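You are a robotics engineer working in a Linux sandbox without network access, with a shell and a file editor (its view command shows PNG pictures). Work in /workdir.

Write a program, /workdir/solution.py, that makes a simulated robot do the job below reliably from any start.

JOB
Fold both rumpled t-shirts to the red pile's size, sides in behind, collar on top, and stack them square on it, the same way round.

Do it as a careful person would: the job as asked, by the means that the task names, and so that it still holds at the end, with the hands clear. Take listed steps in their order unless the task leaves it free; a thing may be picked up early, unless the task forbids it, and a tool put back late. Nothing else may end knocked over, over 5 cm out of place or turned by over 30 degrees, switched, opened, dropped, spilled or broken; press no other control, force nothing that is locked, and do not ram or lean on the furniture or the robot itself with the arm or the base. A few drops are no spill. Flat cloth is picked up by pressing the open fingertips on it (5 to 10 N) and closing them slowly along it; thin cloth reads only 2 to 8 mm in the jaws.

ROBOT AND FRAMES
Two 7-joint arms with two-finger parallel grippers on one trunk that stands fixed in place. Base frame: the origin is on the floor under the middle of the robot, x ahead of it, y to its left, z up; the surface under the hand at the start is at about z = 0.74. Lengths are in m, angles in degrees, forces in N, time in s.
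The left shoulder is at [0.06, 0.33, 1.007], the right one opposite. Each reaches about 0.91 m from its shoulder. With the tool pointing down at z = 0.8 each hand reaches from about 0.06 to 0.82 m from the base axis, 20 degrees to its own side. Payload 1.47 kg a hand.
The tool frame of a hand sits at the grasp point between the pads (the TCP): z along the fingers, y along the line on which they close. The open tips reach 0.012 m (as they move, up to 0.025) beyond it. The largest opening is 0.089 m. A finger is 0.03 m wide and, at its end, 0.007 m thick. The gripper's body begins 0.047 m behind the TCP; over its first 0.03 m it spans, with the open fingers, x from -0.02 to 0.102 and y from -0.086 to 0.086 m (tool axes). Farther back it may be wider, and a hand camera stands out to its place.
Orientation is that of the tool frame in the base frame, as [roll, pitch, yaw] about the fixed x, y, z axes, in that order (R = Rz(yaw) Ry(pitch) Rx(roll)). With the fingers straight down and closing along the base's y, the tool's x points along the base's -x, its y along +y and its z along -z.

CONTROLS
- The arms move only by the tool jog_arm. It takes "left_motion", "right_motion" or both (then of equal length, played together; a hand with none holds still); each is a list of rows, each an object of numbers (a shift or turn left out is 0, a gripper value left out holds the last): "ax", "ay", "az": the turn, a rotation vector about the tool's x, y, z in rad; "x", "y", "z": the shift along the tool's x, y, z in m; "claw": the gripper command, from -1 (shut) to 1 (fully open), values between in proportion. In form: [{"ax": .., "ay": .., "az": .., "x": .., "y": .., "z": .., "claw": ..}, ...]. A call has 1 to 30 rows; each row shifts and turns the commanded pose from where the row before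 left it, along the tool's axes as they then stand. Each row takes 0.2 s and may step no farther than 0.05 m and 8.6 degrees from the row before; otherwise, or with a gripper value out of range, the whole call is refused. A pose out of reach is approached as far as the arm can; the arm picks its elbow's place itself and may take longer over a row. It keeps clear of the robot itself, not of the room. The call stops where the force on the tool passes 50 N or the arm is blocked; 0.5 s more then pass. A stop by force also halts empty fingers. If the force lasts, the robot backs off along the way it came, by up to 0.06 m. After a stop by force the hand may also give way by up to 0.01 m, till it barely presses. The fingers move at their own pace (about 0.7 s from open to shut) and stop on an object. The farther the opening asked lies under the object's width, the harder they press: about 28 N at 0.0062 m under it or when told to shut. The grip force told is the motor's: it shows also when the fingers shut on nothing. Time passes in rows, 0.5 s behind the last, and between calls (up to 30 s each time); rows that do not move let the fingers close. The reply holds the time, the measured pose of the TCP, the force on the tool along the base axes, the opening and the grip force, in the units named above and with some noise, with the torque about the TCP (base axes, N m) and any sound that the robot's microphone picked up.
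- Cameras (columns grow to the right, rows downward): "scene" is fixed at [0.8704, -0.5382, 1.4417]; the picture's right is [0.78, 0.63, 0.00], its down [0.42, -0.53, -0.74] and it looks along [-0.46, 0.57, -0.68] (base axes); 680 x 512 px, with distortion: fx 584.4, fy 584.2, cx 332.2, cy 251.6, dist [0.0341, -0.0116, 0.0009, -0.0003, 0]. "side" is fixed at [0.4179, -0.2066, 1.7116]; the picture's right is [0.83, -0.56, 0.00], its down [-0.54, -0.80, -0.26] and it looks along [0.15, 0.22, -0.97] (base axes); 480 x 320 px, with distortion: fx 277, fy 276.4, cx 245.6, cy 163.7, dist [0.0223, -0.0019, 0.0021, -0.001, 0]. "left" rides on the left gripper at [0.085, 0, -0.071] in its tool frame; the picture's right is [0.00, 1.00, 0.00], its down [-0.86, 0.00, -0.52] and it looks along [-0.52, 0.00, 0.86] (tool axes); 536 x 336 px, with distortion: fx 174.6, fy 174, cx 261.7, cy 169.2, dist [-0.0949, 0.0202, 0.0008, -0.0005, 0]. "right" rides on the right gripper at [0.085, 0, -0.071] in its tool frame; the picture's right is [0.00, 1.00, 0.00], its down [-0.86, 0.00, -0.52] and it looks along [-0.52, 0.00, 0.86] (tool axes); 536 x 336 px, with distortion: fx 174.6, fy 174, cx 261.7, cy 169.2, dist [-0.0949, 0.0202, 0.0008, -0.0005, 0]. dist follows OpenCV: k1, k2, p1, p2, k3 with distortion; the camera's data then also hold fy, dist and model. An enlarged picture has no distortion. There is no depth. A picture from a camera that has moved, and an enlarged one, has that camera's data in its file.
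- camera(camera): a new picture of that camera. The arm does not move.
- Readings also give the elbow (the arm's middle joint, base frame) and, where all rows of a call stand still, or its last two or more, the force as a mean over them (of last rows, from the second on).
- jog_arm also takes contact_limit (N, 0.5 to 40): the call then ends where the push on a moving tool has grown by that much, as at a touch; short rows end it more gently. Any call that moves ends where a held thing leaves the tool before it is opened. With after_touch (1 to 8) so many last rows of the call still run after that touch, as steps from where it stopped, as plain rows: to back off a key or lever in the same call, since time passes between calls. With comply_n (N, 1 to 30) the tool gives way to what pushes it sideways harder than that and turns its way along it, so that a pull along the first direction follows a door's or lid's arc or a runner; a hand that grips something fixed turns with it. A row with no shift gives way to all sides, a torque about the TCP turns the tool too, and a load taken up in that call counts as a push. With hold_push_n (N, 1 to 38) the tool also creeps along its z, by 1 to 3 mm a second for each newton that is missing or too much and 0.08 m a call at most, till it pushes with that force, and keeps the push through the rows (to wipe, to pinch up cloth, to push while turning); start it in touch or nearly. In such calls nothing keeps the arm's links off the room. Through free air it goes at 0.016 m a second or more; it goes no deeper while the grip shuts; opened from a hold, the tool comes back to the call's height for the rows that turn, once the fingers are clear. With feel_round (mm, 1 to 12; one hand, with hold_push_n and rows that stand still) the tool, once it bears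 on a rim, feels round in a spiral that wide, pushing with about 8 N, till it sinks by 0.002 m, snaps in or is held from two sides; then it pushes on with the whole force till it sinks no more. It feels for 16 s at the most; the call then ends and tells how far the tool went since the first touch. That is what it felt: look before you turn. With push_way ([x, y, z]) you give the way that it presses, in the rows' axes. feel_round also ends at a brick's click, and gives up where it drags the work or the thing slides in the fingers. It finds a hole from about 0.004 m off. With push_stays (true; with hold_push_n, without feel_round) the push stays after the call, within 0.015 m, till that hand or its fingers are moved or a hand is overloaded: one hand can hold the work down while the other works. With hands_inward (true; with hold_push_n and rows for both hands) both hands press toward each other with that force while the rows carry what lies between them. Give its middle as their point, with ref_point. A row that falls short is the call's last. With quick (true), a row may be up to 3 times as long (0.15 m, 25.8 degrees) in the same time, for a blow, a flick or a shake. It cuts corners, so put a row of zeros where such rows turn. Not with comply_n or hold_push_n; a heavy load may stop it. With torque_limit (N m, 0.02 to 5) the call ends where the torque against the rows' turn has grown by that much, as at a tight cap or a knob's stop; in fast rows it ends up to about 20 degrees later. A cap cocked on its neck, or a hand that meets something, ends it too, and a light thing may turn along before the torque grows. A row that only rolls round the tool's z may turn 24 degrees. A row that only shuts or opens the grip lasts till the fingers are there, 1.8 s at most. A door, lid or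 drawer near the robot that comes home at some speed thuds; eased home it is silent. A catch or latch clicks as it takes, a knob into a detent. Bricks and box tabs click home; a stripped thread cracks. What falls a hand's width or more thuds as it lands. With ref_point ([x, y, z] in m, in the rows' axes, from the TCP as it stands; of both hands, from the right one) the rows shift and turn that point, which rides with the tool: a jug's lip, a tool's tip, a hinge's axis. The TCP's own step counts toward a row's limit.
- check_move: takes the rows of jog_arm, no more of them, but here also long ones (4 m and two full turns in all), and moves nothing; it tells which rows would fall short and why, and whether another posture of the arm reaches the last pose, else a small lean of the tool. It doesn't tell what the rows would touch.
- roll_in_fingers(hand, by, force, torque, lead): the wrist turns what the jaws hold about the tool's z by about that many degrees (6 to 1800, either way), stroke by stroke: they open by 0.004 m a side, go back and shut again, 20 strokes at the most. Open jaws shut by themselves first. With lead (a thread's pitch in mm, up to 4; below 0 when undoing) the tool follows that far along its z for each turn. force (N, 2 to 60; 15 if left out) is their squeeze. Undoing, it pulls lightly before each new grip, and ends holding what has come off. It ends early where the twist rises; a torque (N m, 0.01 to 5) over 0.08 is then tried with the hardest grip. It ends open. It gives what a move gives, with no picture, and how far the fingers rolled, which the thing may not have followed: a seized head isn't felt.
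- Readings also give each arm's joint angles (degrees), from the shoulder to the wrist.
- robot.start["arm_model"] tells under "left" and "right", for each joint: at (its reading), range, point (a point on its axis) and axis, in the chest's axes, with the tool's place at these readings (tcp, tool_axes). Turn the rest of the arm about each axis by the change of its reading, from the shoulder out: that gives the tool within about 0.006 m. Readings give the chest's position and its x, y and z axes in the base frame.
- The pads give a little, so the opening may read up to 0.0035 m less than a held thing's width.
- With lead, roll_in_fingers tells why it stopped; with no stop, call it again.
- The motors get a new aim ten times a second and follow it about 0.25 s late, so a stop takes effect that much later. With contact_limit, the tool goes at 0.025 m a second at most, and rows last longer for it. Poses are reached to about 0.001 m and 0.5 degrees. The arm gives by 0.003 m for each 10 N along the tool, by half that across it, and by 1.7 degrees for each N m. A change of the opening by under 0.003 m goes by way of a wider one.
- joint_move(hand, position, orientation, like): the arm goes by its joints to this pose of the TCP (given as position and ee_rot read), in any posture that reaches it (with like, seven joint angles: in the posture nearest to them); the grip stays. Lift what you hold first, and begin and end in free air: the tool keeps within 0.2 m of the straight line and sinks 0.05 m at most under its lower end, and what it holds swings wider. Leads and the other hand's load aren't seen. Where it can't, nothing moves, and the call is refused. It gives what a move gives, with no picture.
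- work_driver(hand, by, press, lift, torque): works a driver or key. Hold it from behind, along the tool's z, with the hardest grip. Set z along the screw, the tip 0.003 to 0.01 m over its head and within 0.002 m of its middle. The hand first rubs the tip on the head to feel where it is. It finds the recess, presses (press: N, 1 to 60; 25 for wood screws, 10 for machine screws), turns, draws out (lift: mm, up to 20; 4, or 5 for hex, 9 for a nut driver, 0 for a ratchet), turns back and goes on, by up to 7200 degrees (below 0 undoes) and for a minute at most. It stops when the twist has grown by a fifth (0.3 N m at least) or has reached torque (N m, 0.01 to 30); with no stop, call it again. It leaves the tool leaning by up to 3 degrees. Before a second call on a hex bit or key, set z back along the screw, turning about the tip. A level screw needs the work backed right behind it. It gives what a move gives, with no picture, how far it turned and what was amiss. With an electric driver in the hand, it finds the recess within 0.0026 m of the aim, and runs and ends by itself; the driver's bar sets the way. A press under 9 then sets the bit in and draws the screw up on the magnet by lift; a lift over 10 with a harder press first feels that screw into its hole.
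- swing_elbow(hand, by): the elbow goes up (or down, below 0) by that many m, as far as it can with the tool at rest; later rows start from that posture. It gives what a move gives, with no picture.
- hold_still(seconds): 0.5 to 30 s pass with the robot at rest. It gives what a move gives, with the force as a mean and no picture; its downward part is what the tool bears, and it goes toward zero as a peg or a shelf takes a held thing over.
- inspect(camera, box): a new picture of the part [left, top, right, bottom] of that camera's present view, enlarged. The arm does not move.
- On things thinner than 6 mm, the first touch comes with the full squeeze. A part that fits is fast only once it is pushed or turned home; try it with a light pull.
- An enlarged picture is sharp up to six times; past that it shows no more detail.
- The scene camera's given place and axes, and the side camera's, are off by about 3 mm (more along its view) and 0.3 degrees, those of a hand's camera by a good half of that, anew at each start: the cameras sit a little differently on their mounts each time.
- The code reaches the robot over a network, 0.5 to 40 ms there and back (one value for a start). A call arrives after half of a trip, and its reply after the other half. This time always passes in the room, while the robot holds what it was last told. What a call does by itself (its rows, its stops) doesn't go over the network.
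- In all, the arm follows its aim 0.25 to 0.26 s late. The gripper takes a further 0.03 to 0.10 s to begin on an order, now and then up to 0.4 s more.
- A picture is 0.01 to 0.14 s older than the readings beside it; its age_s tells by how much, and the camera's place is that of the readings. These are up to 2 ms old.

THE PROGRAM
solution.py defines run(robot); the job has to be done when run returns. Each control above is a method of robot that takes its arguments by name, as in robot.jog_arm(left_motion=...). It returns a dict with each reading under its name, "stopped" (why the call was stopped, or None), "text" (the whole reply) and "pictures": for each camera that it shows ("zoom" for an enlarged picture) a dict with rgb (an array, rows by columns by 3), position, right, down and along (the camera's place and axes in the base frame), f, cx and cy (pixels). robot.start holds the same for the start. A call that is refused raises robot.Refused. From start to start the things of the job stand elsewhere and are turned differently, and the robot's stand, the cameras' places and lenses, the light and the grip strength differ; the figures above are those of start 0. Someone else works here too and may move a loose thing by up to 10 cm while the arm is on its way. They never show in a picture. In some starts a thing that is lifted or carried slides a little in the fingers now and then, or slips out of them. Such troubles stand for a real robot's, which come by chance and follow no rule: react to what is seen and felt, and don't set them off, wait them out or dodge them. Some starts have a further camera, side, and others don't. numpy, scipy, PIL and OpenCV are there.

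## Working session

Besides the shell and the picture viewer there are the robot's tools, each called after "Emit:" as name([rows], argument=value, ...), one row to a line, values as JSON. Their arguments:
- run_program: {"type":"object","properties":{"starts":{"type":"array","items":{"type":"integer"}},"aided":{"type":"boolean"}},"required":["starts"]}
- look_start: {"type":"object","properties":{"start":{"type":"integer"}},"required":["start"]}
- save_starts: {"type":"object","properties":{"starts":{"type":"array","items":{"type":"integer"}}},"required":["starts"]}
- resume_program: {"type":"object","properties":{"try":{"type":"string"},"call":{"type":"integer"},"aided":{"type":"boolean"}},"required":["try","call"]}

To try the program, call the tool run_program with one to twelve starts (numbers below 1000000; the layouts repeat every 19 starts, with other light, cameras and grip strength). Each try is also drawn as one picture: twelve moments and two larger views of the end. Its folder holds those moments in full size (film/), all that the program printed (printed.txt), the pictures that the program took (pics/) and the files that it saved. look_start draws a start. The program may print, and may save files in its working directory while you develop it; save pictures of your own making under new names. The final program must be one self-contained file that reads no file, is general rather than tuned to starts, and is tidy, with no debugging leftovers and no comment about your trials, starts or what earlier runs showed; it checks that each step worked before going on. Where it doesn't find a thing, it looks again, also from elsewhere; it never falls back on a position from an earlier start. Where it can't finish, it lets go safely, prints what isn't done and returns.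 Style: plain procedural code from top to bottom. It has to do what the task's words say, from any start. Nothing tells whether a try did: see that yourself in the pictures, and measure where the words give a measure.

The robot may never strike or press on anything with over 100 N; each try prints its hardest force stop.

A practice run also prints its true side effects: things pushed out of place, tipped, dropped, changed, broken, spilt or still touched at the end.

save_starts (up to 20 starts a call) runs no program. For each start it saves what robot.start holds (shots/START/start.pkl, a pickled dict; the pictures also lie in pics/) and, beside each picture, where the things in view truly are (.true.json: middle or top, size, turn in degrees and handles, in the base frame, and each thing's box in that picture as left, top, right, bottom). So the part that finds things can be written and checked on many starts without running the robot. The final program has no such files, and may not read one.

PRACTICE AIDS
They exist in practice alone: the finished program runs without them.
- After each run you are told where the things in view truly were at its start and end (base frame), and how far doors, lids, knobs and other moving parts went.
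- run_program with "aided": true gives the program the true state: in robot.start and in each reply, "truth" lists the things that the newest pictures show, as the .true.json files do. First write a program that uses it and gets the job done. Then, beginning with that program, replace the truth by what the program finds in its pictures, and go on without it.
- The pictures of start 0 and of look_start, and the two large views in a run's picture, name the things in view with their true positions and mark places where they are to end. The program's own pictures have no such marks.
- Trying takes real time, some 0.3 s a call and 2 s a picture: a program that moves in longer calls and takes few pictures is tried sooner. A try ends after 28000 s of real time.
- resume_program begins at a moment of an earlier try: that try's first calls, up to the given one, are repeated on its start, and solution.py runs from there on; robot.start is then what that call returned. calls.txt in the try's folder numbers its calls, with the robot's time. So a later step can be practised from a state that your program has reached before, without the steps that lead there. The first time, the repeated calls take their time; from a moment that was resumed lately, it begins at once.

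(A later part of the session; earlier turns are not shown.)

```bash
cd /workdir; wc -l src/main.py; sed -n 1,420p src/main.py
```

```text
794 src/main.py
"""Folds the cream and the yellow t-shirt and stacks them on the red pile.

Each shirt is hung up by the line on which one side is to be folded and laid face down, which
flattens it and folds that side behind. The other side is folded in on the table and the collar end
is folded over onto the hem. The pile is slid to where both hands reach, the folded shirt is laid on
it, and the pile is slid back.

A hand's "spot" is [x, y, height of the fingertips over the table, yaw, lean toward x, lean toward y].
At yaw 0 the fingers close along the base's y and the hand's camera is on the far side.
"""
import cv2
import numpy as np
from scipy.spatial.transform import Rotation
from scipy.stats import theilslopes

TABLE = 0.74
BASKET_FLOOR = 0.005
BASKET_RIM = 0.05
PILE_HEIGHT = 0.042
LAYER = 0.018               # what a folded shirt adds to the pile
SHIRT_LENGTH = 0.455
HELD_LENGTH = 0.398         # between the hands, when they hold a shirt taut by hem and shoulder
PUSH_HEIGHT = -0.0095       # fully open fingers are shorter, so their tips then just clear the table
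SHIRTS = {'cream': (0.55, -0.2), 'yellow': (0.55, 0.25)}    # where to look first

HANDS = ('left', 'right')
OTHER = {'left': 'right', 'right': 'left'}
SHOULDER = {'left': np.array([0.06, 0.33, 1.007]), 'right': np.array([0.06, -0.33, 1.007])}
PARKED = {'left': [0.5, 0.28, 0.29, -45, 0, 0], 'right': [0.5, -0.42, 0.29, 0, 0, 0]}
OPEN = 0.089

RES = 0.0015                # cell size of the top views
GX, GY = np.meshgrid(np.arange(0.1, 1.0, RES), np.arange(-0.9, 0.7, RES), indexing='ij')

readings = {}
table = {'edge': 0.4}       # the x from which on there is table; measured at the beginning


class Setback(Exception):
    """A step did not go as planned."""


# ---------------------------------------------------------------- plane geometry

def unit(degrees):
    return np.array([np.cos(np.radians(degrees)), np.sin(np.radians(degrees))])


def heading(vector):
    return np.degrees(np.arctan2(vector[1], vector[0]))


def wrap(degrees):
    return (degrees + 180) % 360 - 180


def turned(points, degrees):
    return np.asarray(points) @ np.array([unit(degrees), unit(degrees + 90)])


def middle(ring):
    moments = cv2.moments(ring.astype('f4'))
    return np.array([moments['m10'], moments['m01']]) / moments['m00']


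def farthest(points, degrees):
    if len(points) == 0:
        raise Setback('the outline is not that of a shirt')
    return points[np.argmax(points @ unit(degrees))]


def x_range(ring, y):
    cut = ring[abs(ring[:, 1] - y) < 0.005]
    return farthest(cut, 180)[0], farthest(cut, 0)[0]


def y_range(ring, x):
    cut = ring[abs(ring[:, 0] - x) < 0.005]
    return farthest(cut, -90)[1], farthest(cut, 90)[1]


# ---------------------------------------------------------------- reading pictures

def project(picture, points):
    """Column and row of base-frame points, and whether they show clear of the hand's own fingers."""
    offset = points - picture['position']
    depth = np.maximum(offset @ picture['along'], 1e-3)
    x, y = offset @ picture['right'] / depth, offset @ picture['down'] / depth
    r2 = np.minimum(x * x + y * y, 4)
    seen = (r2 < 4) & ((y < 0.15) | ((abs(x) < 0.32) & (y < 0.55)))
    if 'dist' in picture:
        k1, k2, p1, p2, k3 = picture['dist']
        gain = 1 + k1 * r2 + k2 * r2 ** 2 + k3 * r2 ** 3
        x, y = (x * gain + 2 * p1 * x * y + p2 * (r2 + 2 * x * x),
                y * gain + p1 * (r2 + 2 * y * y) + 2 * p2 * x * y)
    u, v = picture['f'] * x + picture['cx'], picture.get('fy', picture['f']) * y + picture['cy']
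    rows, columns = picture['rgb'].shape[:2]
    return u, v, seen & (u >= 0) & (u <= columns - 1) & (v >= 0) & (v <= rows - 1)


def top_view(picture, height):
    """The picture laid onto the level plane at that height, with a mask for each kind of thing."""
    u, v, seen = project(picture, np.stack([GX, GY, np.full_like(GX, TABLE + height)], -1))
    rgb = cv2.remap(picture['rgb'].astype('f4'), u.astype('f4'), v.astype('f4'), cv2.INTER_LINEAR,
                    borderMode=cv2.BORDER_REPLICATE)
    r, g, b = cv2.split(cv2.GaussianBlur(rgb, (0, 0), 0.8) + 4)
    view = {'height': height, 'seen': seen, 'light': np.log(r), 'warmth': np.log(r) + 2.5 * np.log(r / b)}
    view['rgb'] = rgb  #D
    view['red'] = seen & (r > 1.65 * g) & (r > 35)
    view['blue'] = seen & (b > 1.2 * r) & (b > 16)
    view['yellow'] = seen & (b < 0.62 * g) & (r > 55) & ~view['red']
    view['basket'] = mask_of(view, ('blue', 'yellow'), 21)
    plain = seen & ~(view['red'] | view['blue'] | view['yellow'])
    around = plain & (GX > table['edge'] + 0.01) & (GY < 0.4)
    grey = np.percentile(view['warmth'][around], 20) if around.any() else np.inf
    view['cream'] = plain & (((view['warmth'] > grey + 0.68) & (r > 60)) | (g > 240))
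    return view


def mask_of(view, kinds, gap):
    """Where things of these kinds show, with gaps of up to so many cells closed."""
    return cv2.morphologyEx(np.any([view[kind] for kind in kinds], 0).astype('u1'), cv2.MORPH_CLOSE, np.ones((gap, gap)))


def outline(view, kinds, near):
    """The outline of the patch of these kinds nearest to a place, anticlockwise and evenly spaced, or None."""
    mask = cv2.morphologyEx(mask_of(view, kinds, 3), cv2.MORPH_OPEN, np.ones((4, 4)))
    rings = []
    for contour in cv2.findContours(mask, cv2.RETR_EXTERNAL, cv2.CHAIN_APPROX_NONE)[0]:
        if 0.015 < cv2.contourArea(contour) * RES ** 2 < 0.2:
            columns, rows = contour[:, 0].T
            rings.append(np.c_[GX[rows, columns], GY[rows, columns]])
    if not rings:
        return None
    ring = min(rings, key=lambda r: np.linalg.norm(middle(r) - near))
    ring = (np.roll(ring, 1, 0) + ring + np.roll(ring, -1, 0)) / 3
    if cv2.contourArea(ring.astype('f4'), True) < 0:
        ring = ring[::-1]
    ring = np.vstack([ring, ring[:1]])
    run_length = np.r_[0, np.cumsum(np.linalg.norm(np.diff(ring, axis=0), axis=1))]
    at = np.arange(0, run_length[-1], RES)
    return np.c_[np.interp(at, run_length, ring[:, 0]), np.interp(at, run_length, ring[:, 1])]


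def sample(image, corner, along, across, first, second):
    """The part of a top view that lies these two ranges of distance along and across from a corner."""
    s, t = np.meshgrid(np.arange(*first, RES), np.arange(*second, RES), indexing='ij')
    cells = ((corner + s[..., None] * along + t[..., None] * across - [GX[0, 0], GY[0, 0]]) / RES).astype('f4')
    return cv2.remap(image.astype('f4'), cells[..., 1], cells[..., 0], cv2.INTER_LINEAR)


def bends(ring, arm):
    """How sharply the outline turns at each point, in degrees; outward corners are positive."""
    n = round(arm / RES)
    return wrap(heading((np.roll(ring, -n, 0) - ring).T) - heading((ring - np.roll(ring, n, 0)).T))


def straight_run(ring, start, way):
    """Direction and length of the straight piece of outline that begins at that index."""
    edge = ring[(start + way * np.arange(4, 170)) % len(ring)]
    n = 12
    while n < len(edge) and abs((edge[:n] - edge[0]) @ unit(heading(edge[n] - edge[0]) + 90)).max() < 0.004:
        n += 2
    return unit(heading(edge[max(n - 8, 10)] - edge[0])), (n + 2) * RES


def stitch_depth(view, corner, along, inward):
    """How much darker than its surroundings the darkest line is that runs just inside an edge."""
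    profile = sample(view['light'], corner, along, inward, (0.025, 0.085), (0.004, 0.034)).mean(0)
    return (np.minimum(profile[:-6], profile[6:]) - profile[3:-3]).max()


def hem_corners(view, ring):
    """Square corners where a stitched edge meets a plain one, as (place, way of the hem, way of the side), best first."""
    bend = bends(ring, 0.024)
    found = []
    for i in np.flatnonzero((bend > 60) & (bend >= np.max([np.roll(bend, k) for k in range(-12, 13)], 0))):
        ways, lengths = zip(straight_run(ring, i, 1), straight_run(ring, i, -1))
        if abs(ways[0] @ ways[1]) < 0.4:
            stitch = [stitch_depth(view, ring[i], ways[k], ways[1 - k]) for k in (0, 1)]
            k = int(np.argmax(stitch))
            score = 2 * min(lengths[k], 0.14) + min(lengths[1 - k], 0.14) + 2 * min(stitch[k] - stitch[1 - k], 0.04)
            found.append((score, ring[i], ways[k], ways[1 - k]))
    return [corner[1:] for corner in sorted(found, key=lambda corner: -corner[0])]


def rumpled_holds(view, ring):
    """The two ends, on hem and shoulder, of the fold line of a rumpled shirt's flattest side."""
    for corner, hem, side in hem_corners(view, ring):
        sense = np.sign(wrap(heading(hem) - heading(side)))
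        up = unit(heading(side + turned(hem, -90 * sense)))
        inward = turned(up, 90 * sense)
        rise, depth = (ring - corner) @ up, (ring - corner) @ inward
        top = (depth > 0) & (depth < 0.16) & (rise > 0.28)
        if not top.any():
            continue
        collar_tip = np.argmax(np.where(top, ring @ turned(up, -10 * sense), -np.inf))
        line = depth[collar_tip] - 0.037 if depth[collar_tip] > 0.085 else 0.065
        shoulder = top & (abs(depth - line) < 0.005)
        if shoulder.any():
            return corner + 0.057 * hem + 0.014 * up, corner + line * inward + (rise[shoulder].max() - 0.02) * up
    raise Setback('no hem corner shows')


def squared(ring):
    """The turn of a laid-out shirt's near edge, and its outline turned so that this edge runs along y."""
    low, high = ring[:, 1].min(), ring[:, 1].max()
    ys = low + (high - low) * np.linspace(0.18, 0.9, 12)
    turn = -np.degrees(np.arctan(theilslopes([x_range(ring, y)[0] for y in ys], ys)[0]))
    return turn, turned(ring, -turn)


def laid_parts(view, ring):
    """The landmarks of a shirt laid out with its collar to the right and its folded side near, in its squared frame."""
    turn, flat = squared(ring)
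    top, bottom = flat[:, 1].min(), flat[:, 1].max()
    near, far = np.median([x_range(flat, bottom - back) for back in np.linspace(0.05, 0.18, 6)], 0)
    near_tip = farthest(flat[flat[:, 0] < near + 0.095], -100)
    far_tip = farthest(flat[abs(flat[:, 0] - near_tip[0] - 0.11) < 0.04], -80)
    collar = (near_tip + far_tip) / 2
    chest = sample(view['warmth'], turned(collar, turn), unit(turn), unit(turn + 90), (-0.05, 0.05), (0.09, 0.21))
    parts = {'turn': turn, 'flat': flat, 'near': near, 'collar': collar, 'far_tip': far_tip,
             'hem_corner': farthest(flat, 55), 'cuff': farthest(flat[flat[:, 1] < top + 0.25], -15),
             'face_up': np.mean(chest < np.median(chest) - 0.3) > 0.012}
    corner = parts['hem_corner']
    hem_slant, side_slant = y_range(flat, corner[0] - 0.06)[1] - corner[1], x_range(flat, corner[1] - 0.06)[1] - corner[0]
    parts['far_side_flat'] = abs(hem_slant) < 0.013 and abs(side_slant) < 0.016 and parts['cuff'][0] - far > 0.05
    parts['neat'] = (parts['far_side_flat'] and bottom - top > 0.42 and 0.235 < far - near < 0.28
                     and 0.06 < collar[0] - near < 0.12 and far_tip[0] - near_tip[0] > 0.08
                     and abs(far_tip[1] - near_tip[1]) < 0.03)
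    print('   far side: slants %.3f %.3f cuff %.3f' % (hem_slant, side_slant, parts['cuff'][0] - far), parts['far_side_flat'])  #D
    print('   laid: turn %.1f length %.3f width %.3f near %.3f hem %.3f tips' % (turn, bottom - top, far - near, near, bottom), np.round([near_tip - [near, top], far_tip - [near, top]], 3).tolist(), 'cuff', np.round(parts['cuff'] - [near, top], 3), 'print %.4f %.4f' % (np.mean(chest < np.median(chest) - 0.3), np.mean(chest < np.median(chest) - 0.45)), 'neat', parts['neat'])  #D
    return parts


def laid_holds(parts, far_side):
    """The two ends, on hem and shoulder, of the fold line on the far or the near side of a laid-out shirt."""
    hem_x, shoulder_x = (parts['hem_corner'][0] - 0.057, parts['far_tip'][0] + 0.037) if far_side else [parts['near'] + 0.012] * 2
    return turned([[hem_x, y_range(parts['flat'], hem_x)[1] - 0.014],
                   [shoulder_x, y_range(parts['flat'], shoulder_x)[0] + 0.02]], parts['turn'])


def table_edge(picture):
    view = top_view(picture, 0)
    below = abs(GY[0] - picture['position'][1]) < 0.12
    light = np.median(view['light'][view['seen'] & (GX > 0.5) & (abs(GY - picture['position'][1]) < 0.3)])
    dark = (np.percentile(view['light'][:, below], 30, axis=1) < light - 0.6) & (GX[:, 0] < 0.5)
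    return GX[dark, 0].max(initial=GX[0, 0])


def turn_between(earlier, later):
    """By how many degrees an outline has turned."""
    profiles = []
    for ring in (earlier, later):
        spokes = ring - middle(ring)
        profiles.append(np.interp(np.arange(360), heading(spokes.T), np.linalg.norm(spokes, axis=1), period=360))
    return min(range(-40, 41), key=lambda turn: abs(np.roll(profiles[0], turn) - profiles[1]).mean())


# ---------------------------------------------------------------- moving the arms

def command(robot, name, **arguments):
    reply = getattr(robot, name)(**arguments)
    readings.update(reply)
    dev_log(name, arguments, reply)  #D
    return reply


def tool_pose(spot):
    x, y, height, yaw, lean_x, lean_y = spot
    upright = Rotation.from_euler('yz', [180, yaw - 180], degrees=True)
    axes = (Rotation.from_rotvec(np.radians([lean_y, -lean_x, 0])) * upright).as_matrix()
    return np.array([x, y, TABLE + height + 0.01 * abs(axes[2, 0])]) - 0.025 * axes[:, 2], axes


def spot_of(hand):
    axes = Rotation.from_euler('xyz', readings[hand + '_ee_rot'], degrees=True).as_matrix()
    lean = unit(heading(axes[:, 2])) * np.degrees(np.arccos(min(-axes[2, 2], 1)))
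    yaw = heading(Rotation.from_rotvec(np.radians([-lean[1], lean[0], 0])).apply(axes[:, 0]))
    x, y, z = readings[hand + '_position'] + 0.025 * axes[:, 2]
    return np.array([x, y, z - TABLE - 0.01 * abs(axes[2, 0]), yaw, *lean])


def shifted(spot, x=0.0, y=0.0, height=0.0):
    return np.add(spot, [x, y, height, 0, 0, 0])


def wrist_at(spot):
    """Where the wrist is when the hand is at that spot, and the way in which the fingers point."""
    lean = np.radians(np.hypot(spot[4], spot[5]))
    fingers = np.array([*unit(heading(spot[4:])) * np.sin(lean), -np.cos(lean)])
    return np.array([spot[0], spot[1], TABLE + spot[2]]) - 0.272 * fingers, fingers


def reaches(hand, spot):
    """Whether the arm's wrist can be where this spot needs it, with a little to spare."""
    wrist, fingers = wrist_at(spot)
    along = (wrist - SHOULDER[hand]) @ fingers
    return np.hypot(along, np.linalg.norm(wrist - SHOULDER[hand] - along * fingers) - 0.075) < 0.638


def within_reach(hand, spot):
    """The spot, with the fingers leaning outward as far as the arm needs."""
    outward = unit(heading(spot[:2] - SHOULDER[hand][:2]))
    for extra in range(56):
        leaning = np.add(spot, [0, 0, 0, 0, *extra * outward])
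        if reaches(hand, leaning):
            return leaning
    raise Setback('the %s hand does not reach to %s' % (hand, np.round(spot[:2], 2)))


def pinch_spot(hand, point, floor, yaw, least_lean=0):
    """The spot nearest to that yaw and to upright at which both fingertips touch the floor, clear of the other shoulder."""
    choices = [(lean + 0.3 * abs(turn), [*point, floor, yaw + turn, *lean * unit(yaw + turn)])
               for turn in range(-90, 91, 5) for lean in range(least_lean, 54, 2)]
    for _, spot in sorted(choices):
        if reaches(hand, spot) and np.linalg.norm((wrist_at(spot)[0] - SHOULDER[OTHER[hand]])[:2]) > 0.185:
            return np.array(spot)
    raise Setback('the %s hand does not reach to %s' % (hand, np.round(point, 2)))


def jog_rows(start, goal, count):
    poses = [tool_pose(spot) for spot in np.linspace(start, goal, count + 1)]
    return np.array([[*axes.T @ (after - before), *Rotation.from_matrix(axes.T @ next_axes).as_rotvec()]
                     for (before, axes), (after, next_axes) in zip(poses, poses[1:])])


def move(robot, *legs, step=0.04, **options):
    """Goes through the legs, each a spot for one or both hands and perhaps an opening and a least number of rows.

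    Tells whether a contact limit ended the move.
    """
    at = {hand: spot_of(hand) for hand in HANDS if any(hand in leg for leg in legs)}
    motion = {hand: [] for hand in at}
    for leg in legs:
        goal = {hand: within_reach(hand, np.array(leg[hand], float)) if hand in leg else at[hand] for hand in at}
        count = max(leg.get('rows', 1), *(int(np.linalg.norm((goal[hand] - at[hand])[:3]) / step) for hand in at))
        while True:
            rows = {hand: jog_rows(at[hand], goal[hand], count) for hand in at}
            shift, turn = np.linalg.norm(np.vstack(list(rows.values())).reshape(-1, 2, 3), axis=2).max(0)
            if shift <= step and turn <= 0.145:
                break
            count += 1
        claw = {'claw': 2 * leg['opening'] / OPEN - 1} if 'opening' in leg else {}
        for hand in at:
            motion[hand] += [dict(zip(('x', 'y', 'z', 'ax', 'ay', 'az'), row), **claw) for row in rows[hand].tolist()]
        at = goal
    for first in range(0, max(map(len, motion.values())), 30):
        reply = command(robot, 'jog_arm', **{hand + '_motion': motion[hand][first:first + 30] for hand in at}, **options)
        if reply['stopped'] and 'contact_limit' in options:
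            return True
        if reply['stopped']:
            raise Setback(reply['stopped'])
    for hand in at:
        if np.linalg.norm((spot_of(hand) - at[hand])[:3]) > 0.02:
            raise Setback('the %s hand fell short' % hand)
    return False


def fly(robot, hand, spot):
    """Takes an empty hand through free air to a spot, with the elbow up."""
    if np.allclose(spot_of(hand), spot, atol=[0.004] * 3 + [2] * 3):
        return
    position, axes = tool_pose(within_reach(hand, np.array(spot, float)))
    side = 1 if hand == 'left' else -1
    bearing = heading(position - SHOULDER[hand])
    posture = np.array([-side * bearing, 10, 0, 90, 0, 80, wrap(side * (spot[3] - bearing))])
    try:
        reply = command(robot, 'joint_move', hand=hand, position=position.tolist(), like=posture.tolist(),
                        orientation=Rotation.from_matrix(axes).as_euler('xyz', degrees=True).tolist())
    except robot.Refused as refusal:
        raise Setback('the %s hand has no way to %s: %s' % (hand, np.round(spot[:2], 2), refusal)) from refusal
    if reply['stopped']:
        raise Setback(reply['stopped'])


def holding(hand):
    return 0.0008 < readings[hand + '_width'] < 0.02


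def pinch(robot, spots, opening):
    """Presses the open fingertips on the cloth, closes them along it and lifts it a little."""
    def raised(places, height, **more):
        return dict({hand: shifted(spot, height=height) for hand, spot in places.items()}, **more)
    move(robot, raised(spots, 0.035, opening=opening), raised(spots, 0.008), raised(spots, 0.001, rows=2))
    for _ in range(4):
        light = {hand: spot_of(hand) for hand in spots if readings[hand + '_contact_force'][2] < 4}
        if not light:
            break
        move(robot, raised(light, -0.0015))
    pressed = {hand: spot_of(hand) for hand in spots}
    print('   pressed', [(round(float(pressed[hand][2]), 4), readings[hand + '_contact_force'][2]) for hand in spots])  #D
    move(robot, raised(pressed, 0.002, opening=0))
    for _ in range(3):
        if all(readings[hand + '_width'] < 0.007 for hand in spots):
            break
        command(robot, 'hold_still', seconds=0.5)
    move(robot, raised(pressed, 0.012))
    print('   widths', [readings[hand + '_width'] for hand in spots])  #D
    for hand in spots:
        if not holding(hand):
            raise Setback('the %s hand missed the cloth' % hand)


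def let_go(robot):
    """Lays down whatever is held, opens both hands and takes them up and apart."""
    at = {hand: spot_of(hand) for hand in HANDS}
    drop = max([at[hand][2] - 0.09 for hand in HANDS if holding(hand)] + [0])
    drag = min(drop, max(min(at[hand][0] for hand in HANDS) - table['edge'] - 0.05, 0), 0.25)
    low = {hand: shifted(at[hand], x=-drag, height=-drop if holding(hand) and drop else 0.015) for hand in HANDS}
    high = {hand: shifted(low[hand], height=max(0.2 - low[hand][2], 0)) for hand in HANDS}
    gap = np.clip(0.3 - (high['left'][1] - high['right'][1]), 0, 0.4)
    apart = {'left': shifted(high['left'], y=gap), 'right': high['right'], 'opening': OPEN}
    for leg in (low, dict(low, opening=0.04), high, apart):
        try:
            move(robot, leg)
        except Setback:
            continue
```

```bash
cd /workdir; sed -n 420,900p src/main.py
```

```text
def recover(robot, step, setback):
    print('%s: %s.' % (step, setback))
    let_go(robot)


# ---------------------------------------------------------------- looking

def take_picture(robot, hand):
    return command(robot, 'camera', camera=hand)['pictures'][hand]


def look(robot, centre):
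    """A picture of a place from high above, by the hand on that side; the other hand is parked."""
    hand = 'left' if centre[1] > 0.12 else 'right'
    lean = np.clip(13.5 + heading([0.57, centre[0] - 0.56]), 0, 22)
    fly(robot, OTHER[hand], PARKED[OTHER[hand]])
    fly(robot, hand, [0.5, np.clip(centre[1], -0.58, 0.25), 0.455, 0, lean, 0])
    return hand, take_picture(robot, hand)


def find(robot, kinds, height, expected):
    """An enlarged top view of a thing and its outline; looks from elsewhere if it is not where it is expected."""
    for centre in (expected, (0.6, -0.2), (0.5, 0.25), (0.5, -0.5), (0.4, -0.2)):
        hand, picture = look(robot, centre)
        ring = outline(top_view(picture, height), kinds, expected)
        if ring is not None and np.linalg.norm((middle(ring) - centre) * [1, 0.5]) > 0.05:
            hand, picture = look(robot, middle(ring))
            ring = outline(top_view(picture, height), kinds, middle(ring))
        if ring is None:
            continue
        u, v, _ = project(picture, np.c_[ring, np.full(len(ring), TABLE + height)])
        box = np.clip([u.min() - 22, v.min() - 22, u.max() + 22, v.max() + 22], 0, picture['rgb'].shape[1::-1] * 2)
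        view = top_view(command(robot, 'inspect', camera=hand, box=box.astype(int).tolist())['pictures']['zoom'], height)
        ring = outline(view, kinds, middle(ring))
        if ring is not None:
            return dict(view, kinds=kinds), ring
    raise Setback('the %s thing is nowhere to be seen' % kinds[-1])


def drift(robot, hand, view, point):
    """How far the outline under a hovering hand has shifted since an earlier view of it."""
    now = top_view(take_picture(robot, hand), view['height'])
    patch, seen = (sample(image, point, unit(0), unit(90), (-0.07, 0.07), (-0.07, 0.07))
                   for image in (mask_of(now, view['kinds'], 5), now['seen']))
    field = sample(mask_of(view, view['kinds'], 5), point, unit(0), unit(90), (-0.115, 0.115), (-0.115, 0.115))
    match = cv2.matchTemplate(field, patch, cv2.TM_CCOEFF_NORMED, mask=(seen > 0.99).astype('f4'))
    match = np.nan_to_num(match, posinf=0, neginf=0)
    shifts = 0.045 - RES * np.indices(match.shape).reshape(2, -1).T
    best = np.argmax(match.ravel() - np.linalg.norm(shifts, axis=1))
    print('   drift', hand, np.round(point, 3), np.round(shifts[best], 4), 'match %.2f' % match.flat[best])  #D
    if match.flat[best] < 0.7 or abs(shifts[best]).max() > 0.04:
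        raise Setback('the thing has moved')
    return shifts[best]


def take_hold(robot, view, spots, opening):
    """Brings the hands over their spots, makes sure that the cloth is still there, and pinches it."""
    watcher = 'right' if 'right' in spots else 'left'
    for hand in sorted(spots, key=lambda hand: hand != watcher):
        fly(robot, hand, shifted(spots[hand], height=0.13 if hand == watcher else 0.1))
    shift = drift(robot, watcher, view, spots[watcher][:2])
    pinch(robot, {hand: shifted(spot, *shift) for hand, spot in spots.items()}, opening)


def work_area(robot, pile):
    """Where a shirt can be laid out between table edge, basket and pile: the x of its near side and the y of its hem."""
    basket = find(robot, ('basket',), BASKET_RIM, SHIRTS['yellow'])[1]
    near = max(table['edge'] + 0.035, 0.41)
    left_limit = basket[abs(basket[:, 0] - near - 0.13) < 0.15, 1].min(initial=0.3)
    right_limit = pile['ring'][:, 1].max() + SHIRT_LENGTH
    hem = min(max(0.03, right_limit + 0.04), left_limit - np.clip(0.42 * (left_limit - right_limit), 0.015, 0.03))
    print('   area: edge %.3f hem %.3f between %.3f %.3f' % (table['edge'], hem, right_limit, left_limit))  #D
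    return {'near': max(near, 0.41 + (hem - 0.03) / 2), 'hem': hem, 'spare': max(hem - right_limit - 0.012, 0),
            'size': pile['size'], 'basket': cv2.convexHull(basket.astype('f4'))}


# ---------------------------------------------------------------- folding

def hang_up(robot, view, hem, shoulder, floor, area):
    """Lifts the shirt by hem (left hand) and shoulder (right hand) and pulls it taut, collar to the right."""
    swing = wrap(-90 - heading(shoulder - hem))
    yaw = (heading(shoulder - hem) + 130) % 180 - 130 if abs(swing) < 45 else (heading(shoulder - hem) + 90) % 180 - 90
    points = {'left': hem, 'right': shoulder}
    spots = {hand: pinch_spot(hand, points[hand], floor, yaw) for hand in HANDS}
    if abs(swing) < 45:
        take_hold(robot, view, spots, 0.045)
    else:
        # The nearer hand goes first and steps aside, since the other arm has to pass over it.
        first, second = sorted(HANDS, key=lambda hand: points[hand][0])
        x, y = points[first]
        waiting = {'left': [x + 0.25, y + 0.15, 0.32, 0, 0, 0],
                   'right': [np.interp(y, (-0.37, -0.27), (0.26, 0.38)), y - 0.27, 0.29, -20, 0, 0]}
        fly(robot, second, waiting[second])
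        take_hold(robot, view, {first: spots[first]}, 0.045)
        aside = points[second] + 0.95 * turned(points[first] - points[second], 30 * np.sign(swing))
        move(robot, {first: shifted(spots[first], height=0.08)},
             {first: [*aside, 0.1, yaw + 30 * np.sign(swing), 0, 15 * np.sign(swing)]})
        take_hold(robot, view, {second: spots[second]}, 0.045)

    left, right = spot_of('left'), spot_of('right')
    centre, line, span = (left + right)[:2] / 2, heading(right - left), min(np.linalg.norm((right - left)[:3]), 0.33)
    goal = np.array([area['near'] + 0.29, area['hem'] - 0.018 - 0.165])
    yaw += swing
    legs = []
    for part, height in ((0.15, 0.18), (0.5, 0.34), (1, 0.4)):
        half = unit(line + part * wrap(-90 - line)) * (span + part * (0.33 - span)) / 2
        legs.append({hand: [*centre + part * (goal - centre) + side * half, height,
                            *spot[3:] + part * ([yaw, 12, 0] - spot[3:])]
                     for hand, spot, side in (('left', left, -1), ('right', right, 1))})
    move(robot, *legs, step=0.048)
    move(robot, {'right': shifted(spot_of('right'), y=-0.075)}, step=0.004, contact_limit=1.2)
    print('   span %.3f' % np.linalg.norm((spot_of('left') - spot_of('right'))[:3]), readings['left_width'], readings['right_width'])  #D
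    dev_shot(robot)  #D
    return yaw


def lay_out(robot, yaw, area):
    """Lays the hanging shirt down toward the robot, so that the held side ends as its near edge."""
    span = np.linalg.norm((spot_of('left') - spot_of('right'))[:3])
    loose = max(HELD_LENGTH - span, 0)      # cloth that sticks out beyond the hands, to be kept off the basket
    left_y = area['hem'] - 0.018 - loose - min(1.5 * loose, area['spare'])
    right_y = left_y - span + 0.004

    def both(left_x, right_x, height, lean=20, **more):
        return dict(left=[area['near'] + left_x, left_y, height, yaw, 25, 0],
                    right=[area['near'] + right_x, right_y + right_x / 80, height, yaw, lean, 0], **more)
    move(robot, both(0.32, 0.37, 0.36, 25), both(0.3, 0.31, 0.28, 25), both(0.1, 0.1, 0.08), both(0.035, 0.035, 0.018),
         both(0.015, 0.015, 0.012), both(0.011, 0.011, 0.013, opening=0.025, rows=2), both(-0.015, -0.015, 0.04, 15),
         {'left': [0.45, left_y + 0.06, 0.2, yaw * 0.7, 0, 0], 'right': [0.48, right_y, 0.2, yaw * 0.7, 0, 0], 'opening': OPEN})


def spread_face_down(robot, name, area):
    """Hangs and lays the shirt until it lies flat and face down with its near side folded in.

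    Hung by the fold line of its far side it turns over; hung by its near edge it only falls flat anew.
    """
    expected, laid, far_side = SHIRTS[name], False, True
    for _ in range(10):
        try:
            view, ring = find(robot, (name,), 0.006, expected)
            expected = middle(ring)
            if laid:
                parts = laid_parts(view, ring)
                if parts['neat'] and not parts['face_up']:
                    return view, parts
                far_side = parts['far_side_flat'] or not far_side
                hem, shoulder = laid_holds(parts, far_side)
            else:
                hem, shoulder = rumpled_holds(view, ring)
            in_basket = cv2.pointPolygonTest(area['basket'], expected.tolist(), False) > 0
            print('  hang', name, np.round(hem, 3), np.round(shoulder, 3), in_basket)  #D
            yaw = hang_up(robot, view, hem, shoulder, BASKET_FLOOR * in_basket, area)
            lay_out(robot, yaw, area)
            expected, laid = (area['near'] + 0.15, area['hem'] - SHIRT_LENGTH / 2), True
        except Setback as setback:
            recover(robot, 'Spreading the %s shirt' % name, setback)
    raise Setback('it would not lie flat')


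def fold_far_side(robot, view, parts, width):
    """Folds the far side in by cuff and hem corner, so that the collar ends in the middle."""
    turn = parts['turn']
    fold = parts['near'] + np.clip(2 * (parts['collar'][0] - parts['near']) - 0.008, width - 0.011, width + 0.003)
    points = {'left': parts['hem_corner'] + [-0.003, -0.018], 'right': parts['cuff'] + [-0.007, 0.01]}
    take_hold(robot, view, {hand: pinch_spot(hand, turned(points[hand], turn), 0, turn - 90) for hand in HANDS}, 0.03)
    radius = {hand: points[hand][0] - fold - 0.013 for hand in HANDS}

    def both(out, up, lean, back=0.0, lift=0.005, **more):
        return dict({hand: [*turned([fold + out * radius[hand] - back, points[hand][1]], turn),
                            up * radius[hand] + lift + (0.008 if hand == 'right' else 0), turn - 90, lean, 0]
                     for hand in HANDS}, **more)
    move(robot, both(0.6, 0.68, 0), both(-0.3, 0.77, 25), both(-1, 0, 25, lift=0.014),
         both(-1, 0, 25, 0.004, 0.015, opening=0.025, rows=2), both(-1, 0, 20, 0.03, 0.045), both(-1, 0, 0, 0, 0.18, opening=OPEN))


def fold_in_half(robot, view, ring):
    """Rolls the collar end over onto the hem by its two corners, low, so that the sides stay folded."""
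    turn, flat = squared(ring)
    near, far = x_range(flat, flat[:, 1].min() + 0.06)
    starts = {'left': np.array([near + 0.018, y_range(flat, near + 0.022)[0] + 0.012]),
              'right': np.array([far - 0.018, y_range(flat, far - 0.022)[0] + 0.012])}
    near, far = x_range(flat, flat[:, 1].max() - 0.045)
    hem = flat[:, 1].max() - 0.022
    ends = {'left': np.array([near + 0.018, hem]), 'right': np.array([far - 0.018, hem])}
    take_hold(robot, view, {'left': pinch_spot('left', turned(starts['left'], turn), 0, turn - 45, 32),
                            'right': pinch_spot('right', turned(starts['right'], turn), 0, turn)}, 0.04)

    def both(part, height, left_yaw, left_lean, on=0.0, **more):
        left, right = (turned(starts[hand] + part * (ends[hand] - starts[hand]) + [0.013, on], turn) for hand in HANDS)
        return dict(left=[*left, height, turn + left_yaw, left_lean, -25 + 5 * part],
                    right=[*right, height, turn, 0, -16 * min(1, 1.5 * part)], **more)
    move(robot, both(0.1, 0.063, -35, 22), both(0.3, 0.09, -5, 24), both(0.55, 0.09, 32, 22), both(0.7, 0.09, 40, 15),
         both(0.9, 0.054, 40, 10), both(1, 0.022, 40, 9), both(1, 0.023, 40, 9, 0.004, opening=0.025, rows=2),
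         both(1, 0.07, 40, 9, 0.03),
         {'left': [near + 0.03, hem + 0.19, 0.2, 30, 0, -10], 'right': [far + 0.02, hem - 0.08, 0.2, 0, 0, 0], 'opening': OPEN})


def measure(robot, name, expected, height):
    """A view of a shirt that is being folded, its outline, and its length and width."""
    view, ring = find(robot, (name,), height, expected)
    flat = squared(ring)[1]
    print('   size', name, np.round(np.ptp(flat, axis=0), 3), 'fill %.2f' % (cv2.contourArea(flat.astype('f4')) / np.prod(np.ptp(flat, axis=0))))  #D
    return view, ring, np.ptp(flat, axis=0)[::-1]


def fold_shirt(robot, name, area):
    """Folds a shirt where it lies and returns its outline."""
    view, parts = spread_face_down(robot, name, area)
    dev_stop(robot, name, 'spread', parts)  #D
    centre = (area['near'] + 0.1, area['hem'] - SHIRT_LENGTH / 2)
    for _ in range(4):
        try:
            fold_far_side(robot, view, parts, area['size'][1])
        except Setback as setback:
            recover(robot, 'Folding the side of the %s shirt' % name, setback)
        view, ring, size = measure(robot, name, centre, 0.008)
        if size[1] < area['size'][1] + 0.04:
            break
        parts = laid_parts(view, ring)
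    else:
        raise Setback('its second side would not fold in')
    for _ in range(4):
        try:
            fold_in_half(robot, view, ring)
        except Setback as setback:
            recover(robot, 'Folding the %s shirt in half' % name, setback)
        view, ring, size = measure(robot, name, (centre[0], centre[1] + 0.1), 0.012)
        if size[0] < area['size'][0] + 0.06:
            return ring
    raise Setback('it would not fold in half')


# ---------------------------------------------------------------- stacking

def first_sight_of_pile(robot):
    view, ring = find(robot, ('red',), PILE_HEIGHT, (0.5, -0.55))
    turn = (cv2.minAreaRect(ring.astype('f4'))[2] + 45) % 90 - 45
    flat = turned(ring, -turn)
    return {'kinds': ('red',), 'height': PILE_HEIGHT, 'view': view, 'ring': ring, 'turn': turn,
            'size': np.ptp(flat, axis=0), 'middle': turned((flat.min(0) + flat.max(0)) / 2, turn)}


def follow_pile(robot, pile, expected):
    """Brings the pile's place and turn up to date by its outline, with whatever lies on it."""
    view, ring = find(robot, pile['kinds'], pile['height'], expected)
    turn = turn_between(pile['ring'], ring)
    pile.update(view=view, ring=ring, turn=pile['turn'] + turn,
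                middle=middle(ring) + turned(pile['middle'] - middle(pile['ring']), turn))
    print('   pile', np.round(pile['middle'], 3), '%.1f' % pile['turn'], 'expected', np.round(expected, 3))  #D


def push_pile(robot, pile, goal, goal_turn):
    """One push with the open fingertips, low on the side of the pile that faces away from the goal."""
    side = round(wrap(heading(goal - pile['middle']) - pile['turn']) / 90)
    normal = unit(pile['turn'] + 90 * side)
    way = unit(heading(normal) + np.clip(wrap(heading(goal - pile['middle']) - heading(normal)), -32, 32))
    behind = way * (pile['size'][1 if side % 2 else 0] / 2 + 0.012) / (way @ normal)
    touch, end = pile['middle'] - behind, pile['middle'] + way * ((goal - pile['middle']) @ normal) / (way @ normal) - behind
    yaw = 90 * (side % 2)
    lean = normal * (8 if side in (0, 1) else 12)

    def spot(point, height, turn):
        return [*point, height, yaw + turn, *lean]
    start = touch - 0.04 * normal
    fly(robot, 'right', spot(start, 0.22, pile['turn']))
    if abs(drift(robot, 'right', pile['view'], touch)).max() > 0.03:
        raise Setback('the pile has moved')
    move(robot, {'right': spot(start, pile['height'] + 0.02, pile['turn']), 'opening': OPEN})
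    move(robot, {'right': spot(start, PUSH_HEIGHT, pile['turn'])}, contact_limit=4)
    if spot_of('right')[2] > PUSH_HEIGHT + 0.0035:
        raise Setback('something is in the way beside the pile')
    pile.setdefault('home', (pile['middle'], pile['turn']))
    move(robot, {'right': spot(touch, PUSH_HEIGHT, pile['turn'])}, {'right': spot(end, PUSH_HEIGHT, goal_turn)}, step=0.02)
    move(robot, {'right': spot(end - 0.035 * normal, 0, goal_turn)}, {'right': spot(end - 0.035 * normal, 0.16, goal_turn)})


def slide_pile(robot, pile, goal, goal_turn):
    for _ in range(5):
        if np.linalg.norm(pile['middle'] - goal) < 0.02:
            return
        try:
            push_pile(robot, pile, goal, goal_turn)
            expected = goal
        except Setback as setback:
            recover(robot, 'Sliding the pile', setback)
            expected = pile['middle']
        follow_pile(robot, pile, expected)
    if np.linalg.norm(pile['middle'] - goal) > 0.035:
        raise Setback('the pile would not slide into place')


def return_pile(robot, pile):
    if 'home' in pile:
        slide_pile(robot, pile, *pile['home'])
        del pile['home']


def pick_up_folded(robot, name, expected):
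    """Pinches the folded shirt at both ends of its fold; tells its turn and its length beyond the hands."""
    for _ in range(3):
        view, ring = find(robot, (name,), 0.012, expected)
        turn, flat = squared(ring)
        near, far = x_range(flat, flat[:, 1].min() + 0.04)
        left = np.array([near + 0.018, y_range(flat, near + 0.022)[0] + 0.01])
        right = np.array([far - 0.018, y_range(flat, far - 0.022)[0] + 0.01])
        try:
            take_hold(robot, view, {'left': pinch_spot('left', turned(left, turn), 0.002, turn, 24),
                                    'right': pinch_spot('right', turned(right, turn), 0.003, turn)}, 0.05)
            return turn, flat[:, 1].max() - (left[1] + right[1]) / 2
        except Setback as setback:
            recover(robot, 'Picking up the %s shirt' % name, setback)
    raise Setback('it could not be picked up')


def lay_on_pile(robot, turn, length, pile):
    """Lifts the folded shirt by its fold, turns it and lays it on the pile, collar away from the robot."""
    left, right = (spot_of(hand)[:2] for hand in HANDS)
    held, half = (left + right) / 2, np.linalg.norm(right - left) / 2

    def both(point, height, yaw, left_lean, right_lean, **more):
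        return dict(left=[*point - half * unit(yaw), height, yaw, *left_lean],
                    right=[*point + half * unit(yaw), height, yaw, *right_lean], **more)
    away, yaw, top = unit(pile['turn']), pile['turn'] - 90, pile['height']
    fold = pile['middle'] - away * (length - 0.01) / 2
    move(robot, both(held + [0, 0.03], 0.1, turn, (20, -20), (0, 0)),
         both(held + [0.02, 0.1], 0.2, -25, (12, -25), (0, 5)),
         both(held + [0.04, 0.1], top + length + 0.02, -60, (5, -22), (5, 5)),
         both(fold + away * (length + 0.005), top + length + 0.015, yaw, (10, -20), (15, 5)))
    dev_shot(robot)  #D
    move(robot, both(fold + away * length * 0.97, top + length - 0.035, yaw, (20, -20), (20, 5)),
         both(fold + away * length * 0.4, top + length * 0.48, yaw, (22, -20), (22, 5)),
         both(fold + away * 0.008, top + 0.015, yaw, (22, -20), (20, 5)),
         both(fold + away * 0.004, top + 0.016, yaw, (22, -20), (20, 5), opening=0.035, rows=2),
         both(fold - away * 0.025, top + 0.055, yaw, (22, -20), (15, 5)),
         {'left': [0.42, fold[1] + 0.3, 0.25, -60, 0, 0], 'right': [0.48, fold[1] - 0.09, 0.25, -60, 0, 0], 'opening': OPEN})


def overhang(pile, name):
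    """How far the top shirt's farthest edge lies off the matching edge of the pile."""
    ring = outline(pile['view'], (name,), pile['middle'])
    if ring is None:
        return np.inf
    flat = turned(ring - pile['middle'], -pile['turn'])
    print('   stacked', name, np.round(flat.min(0), 3), np.round(flat.max(0), 3), 'middle', np.round(middle(flat), 3))  #D
    return abs(np.r_[-flat.min(0), flat.max(0)] - np.tile(pile['size'], 2) / 2).max()


def stack_shirt(robot, name, ring, pile):
    """Fetches the pile to the folded shirt and lays the shirt on it."""
    follow_pile(robot, pile, pile['middle'])
    slide_pile(robot, pile, np.array([max(0.49, table['edge'] + 0.12), ring[:, 1].min() - 0.165]), 0)
    lay_on_pile(robot, *pick_up_folded(robot, name, middle(ring)), pile)
    pile.update(kinds=pile['kinds'] + (name,), height=pile['height'] + LAYER)
    pile['view'], pile['ring'] = find(robot, pile['kinds'], pile['height'], pile['middle'])


def run(robot):
    readings.update(robot.start)
    to_do = list(SHIRTS)
    try:
        fly(robot, 'right', PARKED['right'])
        table['edge'] = table_edge(look(robot, SHIRTS['cream'])[1])
        pile = first_sight_of_pile(robot)
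        for name in SHIRTS:
            ring = fold_shirt(robot, name, work_area(robot, pile))
            stack_shirt(robot, name, ring, pile)
            return_pile(robot, pile)
            if overhang(pile, name) > 0.035:
                print('Not done: the %s shirt does not lie square on the pile.' % name)
            to_do.remove(name)
        fly(robot, 'right', PARKED['right'])
    except (Setback, robot.Refused) as setback:
        let_go(robot)
        print('Not done: folding and stacking the %s shirt (%s).' % (' and the '.join(to_do), setback))
```

```bash
cd /workdir; cat src/dev.py; cat dev/build.sh; cat dev/e_carry.py; ls dev tmp; ls | head -50; cat tmp/ed.py; cat tmp/t10.py
```

```text
import time
T0 = time.time()
def dev_log(name, arguments, r):
    n = max([len(v) for k, v in arguments.items() if k.endswith('_motion')], default=0)
    s = '%s %s t=%.1f real=%.0f' % (name, n or arguments.get('hand', arguments.get('camera')), r.get('t', -1), time.time() - T0)
    if name in ('jog_arm', 'joint_move'):
        for h in HANDS:
            s += '\n    %s %s F=%s w=%.4f q=%s' % (h[0], np.round(spot_of(h), 3).tolist(), r[h + '_contact_force'], r[h + '_width'], np.round(r[h + '_joint angles']).astype(int).tolist())
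        for l in r['text'].split('\n'):
            if l and not l.startswith(('t:', 'left_', 'right_', 'chest')) and 'joints allow' not in l and 'stops so far' not in l:
                s += '\n    ! ' + l
                if 'contact_limit' not in arguments: print('   !', l[:200])
    with open('log.txt', 'a') as f:
        print(s, file=f)

def dev_shot(robot):
    robot.camera(camera='scene')

def dev_stop(robot, name, stage, parts):
    pass

import builtins
def print(*a, file=None):
    if file is not None:
        return builtins.print(*a, file=file)
    with open('notes.txt', 'a') as f:
        builtins.print(*a, file=f)
    if VERBOSE or not str(a[0]).startswith(' '):
        builtins.print(*a)
VERBOSE = False
#!/bin/bash
# dev/build.sh [final]  ; extra dev code on stdin when called with "-"
cd /workdir
if [ "$1" = final ]; then grep -v '#D$' src/main.py > solution.py
else cat src/main.py src/dev.py > solution.py; [ "$1" = - ] && cat >> solution.py; fi
python3 -c "import solution"; date

VERBOSE = True
def run(robot):
    readings.update(robot.start); table['edge'] = 0.195
    pile = first_sight_of_pile(robot); name = 'cream'
    view, ring = find(robot, (name,), 0.012, (0.5, -0.05))
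    slide_pile(robot, pile, np.array([pile['middle'][0], ring[:, 1].min() - 0.13]), 0)
    turn, flat = squared(ring)
    near, far = x_range(flat, flat[:, 1].max() - 0.05)
    left = np.array([near + 0.02, y_range(flat, near + 0.02)[1] - 0.014])
    right = np.array([far - 0.02, y_range(flat, far - 0.02)[1] - 0.014])
    take_hold(robot, view, {'left': pinch_spot('left', turned(left, turn), 0.002, turn, 24) + [0, 0, 0, 0, 0, -5],
                            'right': pinch_spot('right', turned(right, turn), 0.002, turn) + [0, 0, 0, 0, 0, -5]}, 0.05)
    length = (left[1] + right[1]) / 2 - flat[:, 1].min()
    left, right = (spot_of(hand)[:2] for hand in HANDS)
    held, half = (left + right) / 2, np.linalg.norm(right - left) / 2

    def both(point, height, yaw, left_lean, right_lean, **more):
        return dict(left=[*point - half * unit(yaw), height, yaw, *left_lean],
                    right=[*point + half * unit(yaw), height, yaw, *right_lean], **more)
    away, yaw, top = unit(pile['turn']), pile['turn'] - 90, pile['height']
    end = pile['middle'] + away * (length - 0.014) / 2
    move(robot, both(held + [0, -0.04], 0.1, turn, (22, -12), (0, -5)),
         both(held + [-0.01, -0.13], 0.2, -20, (18, -18), (0, 0)),
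         both(held + [-0.05, -0.2], top + length + 0.03, -55, (8, -22), (0, 3)),
         both(end - away * length, top + length + 0.02, yaw, (0, -22), (0, 3)))
    robot.inspect(camera='scene', box=[0, 150, 450, 512])
    move(robot, both(end - away * length * 0.97, top + length - 0.03, yaw, (-5, -22), (-5, 3)),
         both(end - away * length * 0.4, top + length * 0.48, yaw, (-10, -25), (-15, 3)),
         both(end, top + 0.018, yaw, (-10, -28), (-18, 3)),
         both(end + away * 0.006, top + 0.019, yaw, (-10, -28), (-18, 3), opening=0.035, rows=2),
         both(end + away * 0.025, top + 0.06, yaw, (-5, -28), (-15, 3)),
         {'left': [0.45, end[1] + 0.3, 0.25, -60, 0, 0], 'right': [0.52, end[1] - 0.09, 0.25, -60, 0, 0], 'opening': OPEN})
    pile.update(kinds=pile['kinds'] + (name,), height=pile['height'] + LAYER)
    pile['view'], pile['ring'] = find(robot, pile['kinds'], pile['height'], pile['middle'])
    overhang(pile, name)
dev:
build.sh
e_carry.py
e_geo.py
e_half.py
e_push.py
e_push2.py
e_wait.py
lib.py
mk.sh

tmp:
a.png
all_left.png
all_right.png
all_scene.png
all_side.png
b.png
ba.py
ed.py
edit1.py
edit2.py
ends.py
fin.py
fit.py
geo.py
grid.py
hover.pkl
kin.py
last.py
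m1.txt
m2.txt
mock
mock.py
mont.py
pick.py
seq.py
show.py
t1.py
t10.py
t2.py
t3.py
t4.py
t5.py
t6.py
t7.py
t8.py
t9.py
tops.py
dev
pics
runs
shots
solution.py
src
start0
tmp
import re
P='/workdir/src/main.py'
s = open(P).read()
def rep(a, b):
    global s
    assert s.count(a) == 1, (s.count(a), a)
    s = s.replace(a, b)
def func(name, text):
    global s
    m = re.search(r'^def %s\(.*?(?=\n\n\n|\Z)' % name, s, re.S | re.M)
    assert m, name
    s = s[:m.start()] + text.strip('\n') + s[m.end():]
    if not s.endswith('\n'): s += '\n'
def save(): open(P,'w').write(s)
import sys,glob; sys.path.insert(0,'/workdir/tmp'); sys.path.insert(0,'/workdir')
from geo import *
import solution as S, builtins
buf=[]; S.print=lambda *a,**k: buf.append(' '.join(map(str,a)))
for pat in sys.argv[1:]:
  for r in sorted(glob.glob('/workdir/runs/'+pat)):
    for f in sorted(glob.glob(r+'/pics/*zoom.png')):
        v=S.top_view(load(f),0.006)
        for n in ('cream','yellow'):
            ring=S.outline(v,(n,),(0.55,-0.2))
            if ring is None: continue
            sz=np.ptp(ring,axis=0)
            if sz[1]>0.41 and 0.26<sz[0]<0.42 and ring[:,0].min()>0.38 and S.middle(ring)[1]<0 and int(f[-12:-9])>25:
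                buf.clear()
                try: p=S.laid_parts(v,ring)
                except S.Setback as e: print(f,e); continue
                print(r[-9:].split('start')[-1],f[-12:-9],n[0],buf[0][19:],'L %.3f W %.3f'%(np.ptp(p['flat'][:,1]),float(buf[1].split('width')[1].split()[0])),'up' if p['face_up'] else 'dn',p['neat'])
```

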